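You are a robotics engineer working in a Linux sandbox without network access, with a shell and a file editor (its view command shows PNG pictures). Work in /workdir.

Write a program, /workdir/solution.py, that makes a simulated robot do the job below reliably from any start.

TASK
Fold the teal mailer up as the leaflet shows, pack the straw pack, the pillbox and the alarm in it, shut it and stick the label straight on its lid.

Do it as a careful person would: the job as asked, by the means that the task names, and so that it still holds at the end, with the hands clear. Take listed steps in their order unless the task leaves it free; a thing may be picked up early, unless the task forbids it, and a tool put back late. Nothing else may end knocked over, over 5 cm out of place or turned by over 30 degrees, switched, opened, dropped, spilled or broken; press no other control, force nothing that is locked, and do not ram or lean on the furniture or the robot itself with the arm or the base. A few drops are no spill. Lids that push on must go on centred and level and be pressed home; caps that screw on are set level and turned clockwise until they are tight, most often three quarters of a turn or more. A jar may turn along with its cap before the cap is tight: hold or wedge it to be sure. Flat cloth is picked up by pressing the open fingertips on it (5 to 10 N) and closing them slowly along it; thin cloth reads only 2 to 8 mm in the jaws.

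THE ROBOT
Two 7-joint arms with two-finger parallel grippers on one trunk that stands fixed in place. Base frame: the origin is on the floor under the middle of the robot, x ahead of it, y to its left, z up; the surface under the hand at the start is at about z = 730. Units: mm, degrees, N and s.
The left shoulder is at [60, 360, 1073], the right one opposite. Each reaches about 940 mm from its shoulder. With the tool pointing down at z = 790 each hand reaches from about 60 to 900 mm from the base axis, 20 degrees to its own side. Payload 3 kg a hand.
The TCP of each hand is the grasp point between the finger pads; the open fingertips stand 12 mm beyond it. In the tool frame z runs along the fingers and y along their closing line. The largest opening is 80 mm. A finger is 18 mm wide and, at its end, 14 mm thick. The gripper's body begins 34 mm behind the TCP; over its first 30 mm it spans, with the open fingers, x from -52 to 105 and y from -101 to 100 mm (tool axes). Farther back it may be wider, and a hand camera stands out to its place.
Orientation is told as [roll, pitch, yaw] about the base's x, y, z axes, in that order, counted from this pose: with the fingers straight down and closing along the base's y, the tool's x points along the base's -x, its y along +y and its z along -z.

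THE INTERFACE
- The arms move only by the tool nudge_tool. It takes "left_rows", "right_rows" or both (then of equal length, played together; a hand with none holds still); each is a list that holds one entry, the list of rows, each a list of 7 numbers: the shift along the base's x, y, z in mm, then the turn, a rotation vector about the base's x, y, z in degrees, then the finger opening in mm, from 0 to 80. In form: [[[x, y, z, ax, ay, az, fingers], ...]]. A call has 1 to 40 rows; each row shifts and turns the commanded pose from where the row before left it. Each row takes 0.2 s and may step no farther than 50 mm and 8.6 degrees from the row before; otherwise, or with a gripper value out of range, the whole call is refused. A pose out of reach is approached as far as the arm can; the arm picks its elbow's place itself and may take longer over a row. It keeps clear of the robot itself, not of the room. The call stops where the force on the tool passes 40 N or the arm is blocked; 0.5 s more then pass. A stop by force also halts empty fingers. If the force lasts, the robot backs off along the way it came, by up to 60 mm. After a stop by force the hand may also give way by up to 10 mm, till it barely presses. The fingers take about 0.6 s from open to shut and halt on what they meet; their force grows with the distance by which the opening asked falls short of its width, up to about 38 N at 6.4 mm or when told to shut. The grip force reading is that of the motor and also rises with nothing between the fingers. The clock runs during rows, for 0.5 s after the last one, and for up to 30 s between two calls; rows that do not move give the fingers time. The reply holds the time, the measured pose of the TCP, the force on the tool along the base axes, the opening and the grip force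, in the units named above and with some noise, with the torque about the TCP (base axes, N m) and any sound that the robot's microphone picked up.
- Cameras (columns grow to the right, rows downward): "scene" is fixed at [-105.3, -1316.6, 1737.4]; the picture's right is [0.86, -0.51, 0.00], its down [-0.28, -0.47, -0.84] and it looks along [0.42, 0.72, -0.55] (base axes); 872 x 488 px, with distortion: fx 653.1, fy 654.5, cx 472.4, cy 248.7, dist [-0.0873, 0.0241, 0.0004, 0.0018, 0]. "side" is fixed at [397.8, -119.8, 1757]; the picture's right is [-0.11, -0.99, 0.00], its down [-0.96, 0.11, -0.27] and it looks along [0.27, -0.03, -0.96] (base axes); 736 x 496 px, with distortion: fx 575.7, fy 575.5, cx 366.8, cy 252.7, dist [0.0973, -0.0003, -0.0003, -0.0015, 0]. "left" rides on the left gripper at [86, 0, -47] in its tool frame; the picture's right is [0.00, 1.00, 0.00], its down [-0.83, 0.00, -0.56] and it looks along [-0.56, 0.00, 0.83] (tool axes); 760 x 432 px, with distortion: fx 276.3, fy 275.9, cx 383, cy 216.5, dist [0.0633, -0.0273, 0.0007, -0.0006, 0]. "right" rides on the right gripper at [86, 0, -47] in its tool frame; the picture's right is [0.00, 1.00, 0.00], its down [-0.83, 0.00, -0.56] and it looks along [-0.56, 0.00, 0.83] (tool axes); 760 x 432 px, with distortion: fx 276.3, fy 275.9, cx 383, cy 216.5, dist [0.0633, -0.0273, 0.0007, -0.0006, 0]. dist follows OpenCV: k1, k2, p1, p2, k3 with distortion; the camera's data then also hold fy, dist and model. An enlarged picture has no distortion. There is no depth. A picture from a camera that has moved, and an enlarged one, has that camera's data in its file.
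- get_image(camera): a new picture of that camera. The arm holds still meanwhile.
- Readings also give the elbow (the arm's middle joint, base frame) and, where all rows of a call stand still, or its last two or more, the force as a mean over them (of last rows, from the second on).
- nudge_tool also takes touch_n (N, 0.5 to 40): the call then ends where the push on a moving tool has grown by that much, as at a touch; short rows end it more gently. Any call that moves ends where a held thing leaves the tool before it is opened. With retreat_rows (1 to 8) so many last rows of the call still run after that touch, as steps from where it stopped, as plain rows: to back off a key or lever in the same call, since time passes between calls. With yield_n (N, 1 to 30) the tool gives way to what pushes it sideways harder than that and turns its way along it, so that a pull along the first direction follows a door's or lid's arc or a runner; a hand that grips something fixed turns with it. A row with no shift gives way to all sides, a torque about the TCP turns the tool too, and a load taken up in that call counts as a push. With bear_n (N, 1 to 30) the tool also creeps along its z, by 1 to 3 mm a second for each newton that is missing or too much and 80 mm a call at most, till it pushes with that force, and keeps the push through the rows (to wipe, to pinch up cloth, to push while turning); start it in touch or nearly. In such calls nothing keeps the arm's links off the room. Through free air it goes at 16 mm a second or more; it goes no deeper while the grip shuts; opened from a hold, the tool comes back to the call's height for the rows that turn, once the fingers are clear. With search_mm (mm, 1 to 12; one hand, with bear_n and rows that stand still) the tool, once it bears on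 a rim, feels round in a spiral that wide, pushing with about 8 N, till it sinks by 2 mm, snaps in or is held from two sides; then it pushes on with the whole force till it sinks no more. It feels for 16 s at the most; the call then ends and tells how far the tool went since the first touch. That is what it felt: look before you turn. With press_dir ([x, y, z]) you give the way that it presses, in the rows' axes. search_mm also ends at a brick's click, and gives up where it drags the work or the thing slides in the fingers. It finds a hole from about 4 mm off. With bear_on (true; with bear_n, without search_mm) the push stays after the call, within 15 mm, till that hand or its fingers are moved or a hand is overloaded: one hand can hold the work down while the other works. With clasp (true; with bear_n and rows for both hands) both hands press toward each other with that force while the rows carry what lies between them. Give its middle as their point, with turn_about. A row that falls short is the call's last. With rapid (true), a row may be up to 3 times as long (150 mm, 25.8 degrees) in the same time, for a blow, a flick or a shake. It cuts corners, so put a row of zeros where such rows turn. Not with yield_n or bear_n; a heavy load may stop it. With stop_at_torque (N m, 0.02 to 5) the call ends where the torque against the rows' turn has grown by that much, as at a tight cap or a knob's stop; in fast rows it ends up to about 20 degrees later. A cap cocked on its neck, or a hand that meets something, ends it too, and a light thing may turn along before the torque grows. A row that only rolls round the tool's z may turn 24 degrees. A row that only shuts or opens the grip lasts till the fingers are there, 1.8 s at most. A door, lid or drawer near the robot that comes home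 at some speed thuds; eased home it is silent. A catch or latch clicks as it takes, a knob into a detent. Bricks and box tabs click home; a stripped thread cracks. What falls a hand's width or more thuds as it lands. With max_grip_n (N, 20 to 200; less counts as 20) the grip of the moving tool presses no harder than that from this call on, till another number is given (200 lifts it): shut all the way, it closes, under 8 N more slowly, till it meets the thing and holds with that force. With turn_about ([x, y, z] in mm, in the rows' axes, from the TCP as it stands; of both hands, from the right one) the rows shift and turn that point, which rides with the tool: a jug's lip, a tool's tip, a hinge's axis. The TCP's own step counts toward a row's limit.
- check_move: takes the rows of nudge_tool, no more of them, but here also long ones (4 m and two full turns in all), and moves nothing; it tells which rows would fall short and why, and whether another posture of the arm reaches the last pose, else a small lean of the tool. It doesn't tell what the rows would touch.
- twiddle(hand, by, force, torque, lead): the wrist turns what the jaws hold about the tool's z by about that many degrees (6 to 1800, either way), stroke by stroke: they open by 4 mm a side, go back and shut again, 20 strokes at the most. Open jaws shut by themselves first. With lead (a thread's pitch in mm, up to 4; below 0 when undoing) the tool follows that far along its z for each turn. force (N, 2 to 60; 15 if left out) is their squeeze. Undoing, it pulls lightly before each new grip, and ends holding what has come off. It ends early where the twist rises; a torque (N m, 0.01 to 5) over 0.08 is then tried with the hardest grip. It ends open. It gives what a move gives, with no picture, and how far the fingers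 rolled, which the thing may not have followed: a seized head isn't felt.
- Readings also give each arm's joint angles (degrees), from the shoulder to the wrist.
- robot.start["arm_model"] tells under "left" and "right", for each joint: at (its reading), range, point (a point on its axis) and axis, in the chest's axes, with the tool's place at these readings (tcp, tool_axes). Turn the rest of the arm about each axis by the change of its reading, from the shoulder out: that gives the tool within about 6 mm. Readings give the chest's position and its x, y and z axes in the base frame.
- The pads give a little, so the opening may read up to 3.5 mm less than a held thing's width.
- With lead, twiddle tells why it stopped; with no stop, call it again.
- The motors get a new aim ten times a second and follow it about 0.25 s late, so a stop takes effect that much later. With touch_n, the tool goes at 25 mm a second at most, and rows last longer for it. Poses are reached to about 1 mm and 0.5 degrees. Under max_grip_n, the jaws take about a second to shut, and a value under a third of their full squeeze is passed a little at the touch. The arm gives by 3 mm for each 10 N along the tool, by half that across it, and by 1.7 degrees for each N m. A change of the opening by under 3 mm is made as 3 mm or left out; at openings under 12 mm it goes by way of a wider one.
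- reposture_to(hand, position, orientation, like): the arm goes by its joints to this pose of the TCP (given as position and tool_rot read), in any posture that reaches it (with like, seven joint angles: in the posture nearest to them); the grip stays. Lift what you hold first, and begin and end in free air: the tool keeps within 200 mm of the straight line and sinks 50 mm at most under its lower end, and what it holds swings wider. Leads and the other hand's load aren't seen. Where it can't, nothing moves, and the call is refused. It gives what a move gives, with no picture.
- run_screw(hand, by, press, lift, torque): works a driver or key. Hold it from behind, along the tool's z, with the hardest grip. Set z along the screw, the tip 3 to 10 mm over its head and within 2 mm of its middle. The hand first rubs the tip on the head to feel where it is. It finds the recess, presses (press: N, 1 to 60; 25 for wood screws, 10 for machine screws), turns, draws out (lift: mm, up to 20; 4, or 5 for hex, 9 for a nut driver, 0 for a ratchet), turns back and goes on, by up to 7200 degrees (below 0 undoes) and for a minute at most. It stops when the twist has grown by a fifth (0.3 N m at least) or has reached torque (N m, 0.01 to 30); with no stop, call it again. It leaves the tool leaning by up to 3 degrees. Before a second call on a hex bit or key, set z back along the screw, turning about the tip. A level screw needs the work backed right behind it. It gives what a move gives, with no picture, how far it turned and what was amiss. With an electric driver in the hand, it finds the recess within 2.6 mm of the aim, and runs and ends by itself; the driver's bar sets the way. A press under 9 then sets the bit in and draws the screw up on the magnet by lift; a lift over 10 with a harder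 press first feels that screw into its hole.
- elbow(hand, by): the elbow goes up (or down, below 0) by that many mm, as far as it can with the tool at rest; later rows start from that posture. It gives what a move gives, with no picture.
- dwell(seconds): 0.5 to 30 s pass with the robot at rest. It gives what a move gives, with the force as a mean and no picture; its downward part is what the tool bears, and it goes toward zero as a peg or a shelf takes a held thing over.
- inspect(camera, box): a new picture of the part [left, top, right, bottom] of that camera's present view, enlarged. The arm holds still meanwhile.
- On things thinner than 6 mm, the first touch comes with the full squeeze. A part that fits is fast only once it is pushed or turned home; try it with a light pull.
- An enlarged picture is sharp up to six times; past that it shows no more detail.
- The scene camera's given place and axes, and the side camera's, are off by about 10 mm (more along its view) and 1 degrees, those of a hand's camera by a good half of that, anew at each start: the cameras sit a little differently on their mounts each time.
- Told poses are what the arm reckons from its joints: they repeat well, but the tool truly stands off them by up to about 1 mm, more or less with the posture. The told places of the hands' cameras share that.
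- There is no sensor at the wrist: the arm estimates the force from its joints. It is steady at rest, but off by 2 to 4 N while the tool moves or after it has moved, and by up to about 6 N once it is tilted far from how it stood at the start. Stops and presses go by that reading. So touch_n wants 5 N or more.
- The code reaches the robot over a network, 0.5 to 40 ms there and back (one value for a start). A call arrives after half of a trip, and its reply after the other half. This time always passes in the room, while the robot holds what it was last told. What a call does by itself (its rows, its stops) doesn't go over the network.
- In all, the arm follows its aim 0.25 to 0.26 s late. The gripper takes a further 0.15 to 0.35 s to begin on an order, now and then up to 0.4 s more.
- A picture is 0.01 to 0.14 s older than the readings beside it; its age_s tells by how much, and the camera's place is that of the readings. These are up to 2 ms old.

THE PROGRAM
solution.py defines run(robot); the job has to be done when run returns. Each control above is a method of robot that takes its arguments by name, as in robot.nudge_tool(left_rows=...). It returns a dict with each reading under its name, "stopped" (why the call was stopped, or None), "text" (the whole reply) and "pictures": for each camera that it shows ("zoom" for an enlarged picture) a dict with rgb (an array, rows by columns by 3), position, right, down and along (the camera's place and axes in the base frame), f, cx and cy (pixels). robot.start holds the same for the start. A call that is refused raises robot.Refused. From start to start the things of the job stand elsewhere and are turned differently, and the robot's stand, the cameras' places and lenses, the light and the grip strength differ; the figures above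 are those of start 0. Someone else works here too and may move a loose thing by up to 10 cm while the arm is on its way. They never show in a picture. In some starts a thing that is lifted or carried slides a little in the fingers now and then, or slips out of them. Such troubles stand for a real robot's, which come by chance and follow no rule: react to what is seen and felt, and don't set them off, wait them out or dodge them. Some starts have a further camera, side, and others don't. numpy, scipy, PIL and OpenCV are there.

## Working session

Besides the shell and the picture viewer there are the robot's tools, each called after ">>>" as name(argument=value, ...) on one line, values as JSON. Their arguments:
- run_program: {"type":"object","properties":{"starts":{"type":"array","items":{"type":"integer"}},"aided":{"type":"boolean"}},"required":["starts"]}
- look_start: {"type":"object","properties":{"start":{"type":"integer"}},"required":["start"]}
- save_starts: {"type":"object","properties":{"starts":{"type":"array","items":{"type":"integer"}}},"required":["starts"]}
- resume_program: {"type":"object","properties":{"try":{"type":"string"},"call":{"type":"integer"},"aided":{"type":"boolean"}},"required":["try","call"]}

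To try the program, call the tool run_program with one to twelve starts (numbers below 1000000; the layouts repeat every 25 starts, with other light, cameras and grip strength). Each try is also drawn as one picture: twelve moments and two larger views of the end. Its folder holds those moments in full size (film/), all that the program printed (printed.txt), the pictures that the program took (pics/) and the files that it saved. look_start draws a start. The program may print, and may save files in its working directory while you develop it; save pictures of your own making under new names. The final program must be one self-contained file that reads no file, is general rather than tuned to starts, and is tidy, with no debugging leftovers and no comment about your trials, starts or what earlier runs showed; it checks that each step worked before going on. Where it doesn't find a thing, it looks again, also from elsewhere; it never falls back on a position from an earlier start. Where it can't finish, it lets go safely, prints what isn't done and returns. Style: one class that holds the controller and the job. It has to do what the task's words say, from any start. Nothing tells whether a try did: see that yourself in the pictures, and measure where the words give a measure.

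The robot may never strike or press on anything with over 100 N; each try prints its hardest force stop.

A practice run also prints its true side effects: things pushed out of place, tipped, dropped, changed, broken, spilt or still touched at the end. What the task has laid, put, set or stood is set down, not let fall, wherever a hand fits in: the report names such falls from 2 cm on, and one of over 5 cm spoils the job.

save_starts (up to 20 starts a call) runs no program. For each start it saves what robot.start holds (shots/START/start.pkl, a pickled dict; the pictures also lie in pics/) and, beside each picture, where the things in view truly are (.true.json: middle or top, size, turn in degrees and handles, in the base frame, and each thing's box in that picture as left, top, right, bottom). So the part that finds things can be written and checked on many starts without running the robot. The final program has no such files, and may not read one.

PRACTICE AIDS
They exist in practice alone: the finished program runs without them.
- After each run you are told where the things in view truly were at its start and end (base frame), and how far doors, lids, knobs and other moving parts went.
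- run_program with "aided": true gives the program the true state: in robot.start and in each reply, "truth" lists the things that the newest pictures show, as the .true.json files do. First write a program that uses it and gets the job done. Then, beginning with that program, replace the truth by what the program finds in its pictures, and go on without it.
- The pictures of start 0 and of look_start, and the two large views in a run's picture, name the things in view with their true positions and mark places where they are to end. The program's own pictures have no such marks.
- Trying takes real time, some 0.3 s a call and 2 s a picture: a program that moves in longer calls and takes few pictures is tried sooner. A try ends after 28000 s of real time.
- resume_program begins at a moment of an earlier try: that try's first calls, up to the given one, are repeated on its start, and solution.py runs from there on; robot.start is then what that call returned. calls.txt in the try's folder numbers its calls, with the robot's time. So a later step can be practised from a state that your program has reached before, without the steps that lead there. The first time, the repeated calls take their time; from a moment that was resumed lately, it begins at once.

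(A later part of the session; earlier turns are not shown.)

>>> run_program(starts=[1,5,7,8], aided=true)

```text
start 1: the program ran to its end; ended at 1113 s after 474 calls; force stops 1, the hardest at 40 N; side effects: none; picture: runs/065_start1/film.png
truly, at the start (base frame, mm): teal mailer middle [587.0, 11.0, 731.0], turned -77.0 degrees; straw pack middle [718.0, 434.0, 738.0], turned -97.0 degrees; teal mailer inside top [591.0, 12.0, 733.0], turned -77.0 degrees; pillbox middle [807.0, 318.0, 738.0], turned 124.0 degrees; alarm middle [572.0, 371.0, 737.0], turned -153.0 degrees; label middle [725.0, -372.0, 805.0], turned -102.0 degrees; teal mailer left inner wall middle [544.0, 200.0, 731.0], turned to -0.0 degrees (shut 90.0, open 0.0); teal mailer left wall top middle [552.0, 167.0, 731.0], turned to -0.0 degrees (shut 90.0, open 0.0); teal mailer left outer wall middle [559.0, 133.0, 731.0], turned to -0.0 degrees (shut 90.0, open 0.0); teal mailer left front ear middle [483.0, 103.0, 731.0], turned to -0.0 degrees (shut 90.0, open 0.0); teal mailer front wall middle [506.0, -7.0, 731.0], turned to 0.0 degrees (shut 90.0, open 0.0); teal mailer right front ear middle [532.0, -116.0, 731.0], turned to -0.0 degrees (shut 90.0, open 0.0); teal mailer left back ear middle [642.0, 139.0, 731.0], turned to 0.0 degrees (shut 90.0, open 0.0); teal mailer right outer wall middle [614.0, -111.0, 731.0], turned to -0.0 degrees (shut 90.0, open 0.0); teal mailer left lid wing middle [724.0, 150.0, 731.0], turned to 0.0 degrees (shut 90.0, open 0.0); teal mailer right wall top middle [622.0, -145.0, 731.0], turned to -0.0 degrees (shut 90.0, open 0.0)
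truly, at the end (base frame, mm): teal mailer middle [494.0, -127.0, 782.0], turned -47.0 degrees; straw pack middle [718.0, 434.0, 738.0], turned -97.0 degrees; teal mailer inside top [495.0, -125.0, 779.0], turned -47.0 degrees; pillbox middle [807.0, 318.0, 738.0], turned 124.0 degrees; alarm middle [572.0, 371.0, 737.0], turned -153.0 degrees; label middle [725.0, -372.0, 805.0], turned -102.0 degrees; teal mailer front wall middle [508.0, -113.0, 847.0], turned to 74.0 degrees (shut 90.0, open 0.0); teal mailer right front ear middle [579.0, -178.0, 826.0], turned to 74.5 degrees (shut 90.0, open 0.0); teal mailer left front ear middle [454.0, -42.0, 826.0], turned to 90.7 degrees (shut 90.0, open 0.0); teal mailer right outer wall middle [588.0, -199.0, 786.0], turned to 41.8 degrees (shut 90.0, open 0.0); teal mailer right wall top middle [622.0, -200.0, 790.0], turned to 44.5 degrees (shut 90.0, open 0.0); teal mailer right inner wall middle [631.0, -168.0, 794.0], turned to 38.2 degrees (shut 90.0, open 0.0); teal mailer left inner wall middle [370.0, 21.0, 784.0], turned to 3.6 degrees (shut 90.0, open 0.0); teal mailer right back ear middle [583.0, -167.0, 754.0], turned to 88.7 degrees (shut 90.0, open 0.0); teal mailer left wall top middle [386.0, -9.0, 783.0], turned to 10.1 degrees (shut 90.0, open 0.0); teal mailer left outer wall middle [409.0, -35.0, 782.0], turned to 0.4 degrees (shut 90.0, open 0.0)
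truly, parts that move: teal mailer left inner wall turns from 90 (shut) to 0 (open) degrees: -0 at the start, -0 to 4.1 on the way, 3.6 at the end; teal mailer left wall top turns from 90 (shut) to 0 (open) degrees: -0 at the start, -0 to 10.6 on the way, 10.1 at the end; teal mailer left outer wall turns from 90 (shut) to 0 (open) degrees: -0 at the start, -0.7 to 1.3 on the way, 0.4 at the end; teal mailer left front ear turns from 90 (shut) to 0 (open) degrees: -0 at the start, -18.3 to 155.4 on the way, 90.7 at the end; teal mailer front wall turns from 90 (shut) to 0 (open) degrees: 0 at the start, 0 to 143 on the way, 74 at the end; teal mailer right front ear turns from 90 (shut) to 0 (open) degrees: -0 at the start, -18.3 to 155.2 on the way, 74.5 at the end; teal mailer left back ear turns from 90 (shut) to 0 (open) degrees: 0 at the start, -24.9 to 149 on the way, 87.5 at the end; teal mailer right outer wall turns from 90 (shut) to 0 (open) degrees: -0 at the start, -0.7 to 94.6 on the way, 41.8 at the end
Gave up (the mailer does not look as it should). Not done: roll the right side over; roll the left side over; fold the tuck flap; fold the right wing; fold the left wing; pack the straw pack; pack the pillbox; pack the alarm; raise the lid; shut the lid; stick the label on; smooth the label down.

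start 5: the program ran to its end; ended at 795 s after 340 calls; force stops 1, the hardest at 40 N; side effects: none; picture: runs/065_start5/film.png
truly, at the start (base frame, mm): teal mailer middle [583.0, 80.0, 731.0], turned -106.0 degrees; straw pack middle [879.0, 338.0, 738.0], turned -15.0 degrees; teal mailer inside top [587.0, 79.0, 733.0], turned -106.0 degrees; pillbox middle [749.0, 490.0, 738.0], turned -140.0 degrees; alarm middle [636.0, 408.0, 737.0], turned 0.0 degrees; label middle [660.0, -339.0, 805.0], turned -106.0 degrees; teal mailer right back ear middle [631.0, -50.0, 731.0], turned to 0.0 degrees (shut 90.0, open 0.0); teal mailer right lid wing middle [713.0, -65.0, 731.0], turned to 0.0 degrees (shut 90.0, open 0.0); teal mailer right outer wall middle [549.0, -41.0, 731.0], turned to -0.0 degrees (shut 90.0, open 0.0); teal mailer back wall middle [663.0, 58.0, 731.0], turned to -0.0 degrees (shut 90.0, open 0.0); teal mailer right wall top middle [540.0, -74.0, 731.0], turned to -0.0 degrees (shut 90.0, open 0.0); teal mailer right inner wall middle [531.0, -107.0, 731.0], turned to -0.0 degrees (shut 90.0, open 0.0); teal mailer lid middle [741.0, 36.0, 731.0], turned to -0.0 degrees (shut 90.0, open 0.0); teal mailer right front ear middle [474.0, -7.0, 731.0], turned to -0.0 degrees (shut 90.0, open 0.0); teal mailer tuck flap middle [816.0, 15.0, 731.0], turned to -0.0 degrees (shut 90.0, open 0.0); teal mailer front wall middle [503.0, 102.0, 731.0], turned to 0.0 degrees (shut 90.0, open 0.0)
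truly, at the end (base frame, mm): teal mailer middle [509.0, 6.0, 783.0], turned -47.0 degrees; straw pack middle [431.0, 462.0, 738.0], turned 90.0 degrees; teal mailer inside top [510.0, 8.0, 779.0], turned -47.0 degrees; pillbox middle [749.0, 490.0, 738.0], turned -140.0 degrees; alarm middle [636.0, 408.0, 737.0], turned 0.0 degrees; label middle [660.0, -339.0, 805.0], turned -106.0 degrees; teal mailer front wall middle [525.0, 22.0, 847.0], turned to 71.2 degrees (shut 90.0, open 0.0); teal mailer right front ear middle [596.0, -44.0, 827.0], turned to 73.5 degrees (shut 90.0, open 0.0); teal mailer right outer wall middle [602.0, -72.0, 784.0], turned to 28.8 degrees (shut 90.0, open 0.0); teal mailer left front ear middle [470.0, 94.0, 826.0], turned to 89.5 degrees (shut 90.0, open 0.0); teal mailer right wall top middle [635.0, -84.0, 786.0], turned to -4.1 degrees (shut 90.0, open 0.0); teal mailer right inner wall middle [652.0, -58.0, 790.0], turned to 83.9 degrees (shut 90.0, open 0.0); teal mailer right back ear middle [596.0, -35.0, 754.0], turned to 89.6 degrees (shut 90.0, open 0.0); teal mailer left inner wall middle [385.0, 154.0, 784.0], turned to 4.1 degrees (shut 90.0, open 0.0); teal mailer left wall top middle [401.0, 124.0, 783.0], turned to 11.5 degrees (shut 90.0, open 0.0); teal mailer left outer wall middle [424.0, 98.0, 783.0], turned to 0.0 degrees (shut 90.0, open 0.0)
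truly, parts that move: teal mailer right back ear turns from 90 (shut) to 0 (open) degrees: 0 at the start, -31.2 to 151.3 on the way, 89.6 at the end; teal mailer right lid wing turns from 90 (shut) to 0 (open) degrees: 0 at the start, -1.4 to 0.6 on the way, 0.6 at the end; teal mailer right outer wall turns from 90 (shut) to 0 (open) degrees: -0 at the start, -0.2 to 96.3 on the way, 28.8 at the end; teal mailer back wall turns from 90 (shut) to 0 (open) degrees: -0 at the start, -0 to 149.1 on the way, 83.6 at the end; teal mailer right wall top turns from 90 (shut) to 0 (open) degrees: -0 at the start, -28.7 to 66.5 on the way, -4.1 at the end; teal mailer right inner wall turns from 90 (shut) to 0 (open) degrees: -0 at the start, -0.1 to 142.9 on the way, 83.9 at the end; teal mailer lid turns from 90 (shut) to 0 (open) degrees: -0 at the start, -0.6 to 13.8 on the way, -0.3 at the end; teal mailer right front ear turns from 90 (shut) to 0 (open) degrees: -0 at the start, -14.9 to 156.8 on the way, 73.5 at the end
Interrupted: stopped in row 12 (right hand): the force on the tool passed its limit at 40 N (the readings are from after the stop); the commanded pose is now the measured one
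Gave up (the mailer does not look as it should). Not done: roll the right side over; roll the left side over; fold the tuck flap; fold the right wing; fold the left wing; pack the straw pack; pack the pillbox; pack the alarm; raise the lid; shut the lid; stick the label on; smooth the label down.

start 7: the program ran to its end; ended at 356 s after 182 calls; force stops 1, the hardest at 53 N; side effects: none; picture: runs/065_start7/film.png
truly, at the start (base frame, mm): teal mailer middle [451.0, -75.0, 731.0], turned -94.0 degrees; straw pack middle [593.0, 173.0, 738.0], turned -101.0 degrees; teal mailer inside top [455.0, -75.0, 733.0], turned -94.0 degrees; pillbox middle [715.0, 296.0, 738.0], turned 106.0 degrees; alarm middle [525.0, 284.0, 737.0], turned -1.0 degrees; label middle [631.0, -442.0, 805.0], turned -120.0 degrees; teal mailer right back ear middle [525.0, -193.0, 731.0], turned to 0.0 degrees (shut 90.0, open 0.0); teal mailer right lid wing middle [608.0, -192.0, 731.0], turned to 0.0 degrees (shut 90.0, open 0.0); teal mailer right outer wall middle [442.0, -200.0, 731.0], turned to -0.0 degrees (shut 90.0, open 0.0); teal mailer right wall top middle [440.0, -235.0, 731.0], turned to -0.0 degrees (shut 90.0, open 0.0); teal mailer right inner wall middle [438.0, -268.0, 731.0], turned to -0.0 degrees (shut 90.0, open 0.0); teal mailer back wall middle [534.0, -81.0, 731.0], turned to -0.0 degrees (shut 90.0, open 0.0); teal mailer lid middle [615.0, -87.0, 731.0], turned to -0.0 degrees (shut 90.0, open 0.0); teal mailer tuck flap middle [693.0, -92.0, 731.0], turned to -0.0 degrees (shut 90.0, open 0.0); teal mailer left inner wall middle [465.0, 118.0, 731.0], turned to -0.0 degrees (shut 90.0, open 0.0); teal mailer right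 front ear middle [362.0, -182.0, 731.0], turned to -0.0 degrees (shut 90.0, open 0.0)
truly, at the end (base frame, mm): teal mailer middle [683.0, 160.0, 782.0], turned -54.0 degrees; straw pack middle [621.0, 384.0, 738.0], turned -91.0 degrees; teal mailer inside top [683.0, 160.0, 786.0], turned -54.0 degrees; pillbox middle [715.0, 296.0, 738.0], turned 106.0 degrees; alarm middle [441.0, 347.0, 737.0], turned 89.0 degrees; label middle [631.0, -442.0, 805.0], turned -120.0 degrees; teal mailer left lid wing middle [549.0, 192.0, 807.0], turned to -1.2 degrees (shut 90.0, open 0.0); teal mailer left back ear middle [603.0, 241.0, 837.0], turned to -7.5 degrees (shut 90.0, open 0.0); teal mailer lid middle [611.0, 107.0, 807.0], turned to 42.9 degrees (shut 90.0, open 0.0); teal mailer back wall middle [668.0, 149.0, 834.0], turned to 99.2 degrees (shut 90.0, open 0.0); teal mailer left outer wall middle [609.0, 261.0, 782.0], turned to 0.7 degrees (shut 90.0, open 0.0); teal mailer left wall top middle [588.0, 288.0, 782.0], turned to 0.0 degrees (shut 90.0, open 0.0); teal mailer tuck flap middle [559.0, 69.0, 764.0], turned to -11.2 degrees (shut 90.0, open 0.0); teal mailer left inner wall middle [567.0, 316.0, 782.0], turned to -0.0 degrees (shut 90.0, open 0.0); teal mailer left front ear middle [582.0, 225.0, 732.0], turned to 0.2 degrees (shut 90.0, open 0.0); teal mailer right lid wing middle [674.0, 22.0, 807.0], turned to -1.2 degrees (shut 90.0, open 0.0)
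truly, parts that move: teal mailer right back ear turns from 90 (shut) to 0 (open) degrees: 0 at the start, -23.9 to 0.1 on the way, -7.5 at the end; teal mailer right lid wing turns from 90 (shut) to 0 (open) degrees: 0 at the start, -1.2 to 0.1 on the way, -1.2 at the end; teal mailer right outer wall turns from 90 (shut) to 0 (open) degrees: -0 at the start, -1.1 to 0.5 on the way, 0.5 at the end; teal mailer right wall top turns from 90 (shut) to 0 (open) degrees: -0 at the start, -0.5 to 0.5 on the way, -0.5 at the end; teal mailer right inner wall turns from 90 (shut) to 0 (open) degrees: -0 at the start, -0 to 0.7 on the way, 0.5 at the end; teal mailer back wall turns from 90 (shut) to 0 (open) degrees: -0 at the start, -0 to 146.5 on the way, 99.2 at the end; teal mailer lid turns from 90 (shut) to 0 (open) degrees: -0 at the start, -0 to 64.2 on the way, 42.9 at the end; teal mailer tuck flap turns from 90 (shut) to 0 (open) degrees: -0 at the start, -26.9 to 6.2 on the way, -11.2 at the end
Interrupted: stopped in row 4 (right hand): the force on the tool passed its limit at 53 N (the readings are from after the stop); the commanded pose is now the measured one
Interrupted: the mailer does not look as it should
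Gave up (the mailer does not look as it should). Not done: loosen the right side; loosen the left side; fold in the right back ear; fold in the right front ear; fold in the left back ear; fold in the left front ear; roll the right side over; roll the left side over; fold the tuck flap; fold the right wing; fold the left wing; pack the straw pack; pack the pillbox; pack the alarm; raise the lid; shut the lid; stick the label on; smooth the label down.

start 8: the program ran to its end; ended at 394 s after 195 calls; force stops 0; side effects: none; picture: runs/065_start8/film.png
truly, at the start (base frame, mm): teal mailer middle [585.0, -21.0, 731.0], turned -127.0 degrees; straw pack middle [843.0, 367.0, 738.0], turned 17.0 degrees; teal mailer inside top [588.0, -24.0, 733.0], turned -127.0 degrees; pillbox middle [678.0, 228.0, 738.0], turned -9.0 degrees; alarm middle [682.0, 307.0, 737.0], turned 148.0 degrees; label middle [738.0, -353.0, 805.0], turned -72.0 degrees; teal mailer left front ear middle [588.0, 118.0, 731.0], turned to -0.0 degrees (shut 90.0, open 0.0); teal mailer right wall top middle [489.0, -149.0, 731.0], turned to -0.0 degrees (shut 90.0, open 0.0); teal mailer right inner wall middle [468.0, -176.0, 731.0], turned to -0.0 degrees (shut 90.0, open 0.0); teal mailer right outer wall middle [510.0, -121.0, 731.0], turned to -0.0 degrees (shut 90.0, open 0.0); teal mailer right back ear middle [582.0, -160.0, 731.0], turned to 0.0 degrees (shut 90.0, open 0.0); teal mailer left inner wall middle [702.0, 133.0, 731.0], turned to -0.0 degrees (shut 90.0, open 0.0); teal mailer left wall top middle [682.0, 106.0, 731.0], turned to -0.0 degrees (shut 90.0, open 0.0); teal mailer right front ear middle [452.0, -62.0, 731.0], turned to -0.0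 degrees (shut 90.0, open 0.0); teal mailer left outer wall middle [661.0, 78.0, 731.0], turned to -0.0 degrees (shut 90.0, open 0.0); teal mailer front wall middle [519.0, 29.0, 731.0], turned to 0.0 degrees (shut 90.0, open 0.0)
truly, at the end (base frame, mm): teal mailer middle [752.0, -14.0, 786.0], turned -96.0 degrees; straw pack middle [843.0, 367.0, 738.0], turned 17.0 degrees; teal mailer inside top [751.0, -14.0, 790.0], turned -96.0 degrees; pillbox middle [599.0, 438.0, 738.0], turned -89.0 degrees; alarm middle [682.0, 307.0, 737.0], turned 148.0 degrees; label middle [738.0, -353.0, 805.0], turned -72.0 degrees; teal mailer right lid wing middle [654.0, -110.0, 810.0], turned to 0.0 degrees (shut 90.0, open 0.0); teal mailer left lid wing middle [675.0, 99.0, 810.0], turned to 0.0 degrees (shut 90.0, open 0.0); teal mailer right back ear middle [720.0, -124.0, 844.0], turned to -6.3 degrees (shut 90.0, open 0.0); teal mailer left back ear middle [742.0, 100.0, 844.0], turned to -6.4 degrees (shut 90.0, open 0.0); teal mailer lid middle [665.0, -6.0, 810.0], turned to 56.2 degrees (shut 90.0, open 0.0); teal mailer back wall middle [729.0, -12.0, 842.0], turned to 90.8 degrees (shut 90.0, open 0.0); teal mailer right inner wall middle [731.0, -207.0, 786.0], turned to 0.5 degrees (shut 90.0, open 0.0); teal mailer right wall top middle [735.0, -173.0, 786.0], turned to -0.5 degrees (shut 90.0, open 0.0); teal mailer right outer wall middle [739.0, -138.0, 786.0], turned to 0.8 degrees (shut 90.0, open 0.0); teal mailer tuck flap middle [612.0, 0.0, 753.0], turned to 1.4 degrees (shut 90.0, open 0.0)
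truly, parts that move: teal mailer left front ear turns from 90 (shut) to 0 (open) degrees: -0 at the start, -20 to -0 on the way, -5.6 at the end; teal mailer right wall top turns from 90 (shut) to 0 (open) degrees: -0 at the start, -0.6 to 0.5 on the way, -0.5 at the end; teal mailer right inner wall turns from 90 (shut) to 0 (open) degrees: -0 at the start, -0 to 0.6 on the way, 0.5 at the end; teal mailer right outer wall turns from 90 (shut) to 0 (open) degrees: -0 at the start, -0 to 0.8 on the way, 0.8 at the end; teal mailer right back ear turns from 90 (shut) to 0 (open) degrees: 0 at the start, -21.4 to 0.1 on the way, -6.3 at the end; teal mailer left inner wall turns from 90 (shut) to 0 (open) degrees: -0 at the start, -0 to -0 on the way, -0 at the end; teal mailer left wall top turns from 90 (shut) to 0 (open) degrees: -0 at the start, -0 to -0 on the way, -0 at the end; teal mailer right front ear turns from 90 (shut) to 0 (open) degrees: -0 at the start, -20 to 0.1 on the way, -4.9 at the end
Interrupted: the mailer does not look as it should
Gave up (the mailer does not look as it should). Not done: loosen the left side; fold in the right back ear; fold in the right front ear; fold in the left back ear; fold in the left front ear; roll the right side over; roll the left side over; fold the tuck flap; fold the right wing; fold the left wing; pack the straw pack; pack the pillbox; pack the alarm; raise the lid; shut the lid; stick the label on; smooth the label down.
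```

```bash
cd /workdir; ls runs | tail -20; cat /tmp/dry_all.txt | tail -60; wc -l src/*.py
```

```text
061_start105
061_start110
061_start112
061_start114
061_start116
061_start120
061_start122
062_start125
062_start126
062_start127
062_start128
063_start1
063_start5
063_start7
063_start8
064_start1
065_start1
065_start5
065_start7
065_start8
   17 pack the alarm:  | grip alarm 4
   20 stick the label on: fix r 12 | 
12 edge 384 wall [464 -40 -60] tray [520  60 -90] lid [480   0 -90] t 1163 real 46
   1 make room:  | park straw [674 434  90]
   2 raise the front wall:  | push [574. -80.  47.]; push [516. -59.  -9.]; push [464. -40. -60.]
   20 stick the label on: reach r -33, fix r 12 | 
13 edge 334 wall [394  20 -80] tray [540 -60 -90] lid [480   0 -90] t 1088 real 39
   1 make room:  | park pillb [654 325 270]
   2 raise the front wall:  | push [394.  20. -80.]
   20 stick the label on: fix r 12 | 
14 edge 430 wall [510 -80 -50] tray [545 -60 -90] lid [505  60 -90] t 1122 real 38
   1 make room:  | park alarm [540 386 270]
   2 raise the front wall: arms 12 | push [510. -80. -50.]
   12 fold the tuck flap: link l 13 | 
   20 stick the label on: fix r 12 | 
15 edge 384 wall [464 -60 -60] tray [540 -20 -90] lid [480   0 -90] t 1083 real 42
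   1 make room:  | park straw [434 380 270]
   2 raise the front wall:  | push [464. -60. -60.]
   20 stick the label on: fix r 12 | 
16 edge 284 wall [364  40 -50] tray [560 160 -90] lid [500  60 -90] t 1173 real 82
   1 make room:  | park straw [394 534 270]; park pillb [634 534  90]; park alarm [724 259  90]
   2 raise the front wall: arms -41, reach l -28 | push [366.  39. -53.]
   4 loosen the right side: link r -20 | 
   12 fold the tuck flap: link l 13 | 
   20 stick the label on: room r 3, reach r -82, fix r 12 | 
17 edge 284 wall [364 -60 -80] tray [540  20 -90] lid [480   0 -90] t 1135 real 56
   1 make room:  | park straw [664 380   0]; park alarm [424 355   0]
   2 raise the front wall:  | push [364. -60. -80.]
   20 stick the label on: reach r -58, fix r 12 | 
18 edge 384 wall [ 464 -160  -50] tray [560 -20 -90] lid [480   0 -90] t 1140 real 53
   1 make room:  | park alarm [434 330  90]
   2 raise the front wall: arms 12 | push [ 464. -160.  -50.]
   20 stick the label on: fix r 12 | 
19 edge 334 wall [414 -40 -70] tray [560  60 -90] lid [480   0 -90] t 1111 real 57
   1 make room:  | park alarm [444 405  90]; park straw [684 405   0]
   2 raise the front wall:  | push [414. -40. -70.]
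   20 stick the label on: reach r -54, fix r 12 | 
20 edge 334 wall [394   0 -80] tray [540 160 -90] lid [500  40 -90] t 1107 real 56
   1 make room:  | park pillb [624 534  90]; park alarm [444 509  90]
   2 raise the front wall:  | push [394.   0. -80.]
   3 raise the back wall: arms 20 | 
   4 loosen the right side: room l -8 | 
   12 fold the tuck flap: link l 13 | 
   20 stick the label on: reach r -14, fix r 12 | 
21 edge 334 wall [414 -40 -70] tray [540  40 -90] lid [480   0 -90] t 1040 real 44
   2 raise the front wall:  | push [414. -40. -70.]
   20 stick the label on: fix r 12 | 
22 edge 430 wall [510 -80 -50] tray [545 -40 -90] lid [505  60 -90] t 1199 real 62
   1 make room:  | park straw [690 334 270]; park pillb [600 334  90]; park alarm [780 259 270]
   2 raise the front wall: arms 12 | push [ 580. -120.  165.]; push [ 569. -113.  189.]; push [510. -80. 310.]
   12 fold the tuck flap: link l 13 | 
   20 stick the label on: fix r 12 | 
23 edge 284 wall [364  20 -60] tray [560 160 -90] lid [480   0 -90] t 1195 real 61
   1 make room:  | park straw [424 510   0]; park pillb [724 435  90]; park alarm [634 510   0]
   2 raise the front wall:  | push [364.  20. -60.]
   20 stick the label on: reach r -95, fix r 12 | 
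24 edge 384 wall [464  60 -60] tray [540   0 -90] lid [480   0 -90] t 1126 real 54
   1 make room:  | park straw [794 350   0]; park alarm [614 350   0]; park pillb [794 125  90]
   2 raise the front wall:  | push [464.  60. -60.]
   20 stick the label on: fix r 12 | 
   379 src/a_head.py
   244 src/b_arm.py
   339 src/c_paths.py
   254 src/e_move.py
   257 src/f_see.py
   143 src/g_plan.py
   446 src/h_job.py
  2062 total
```

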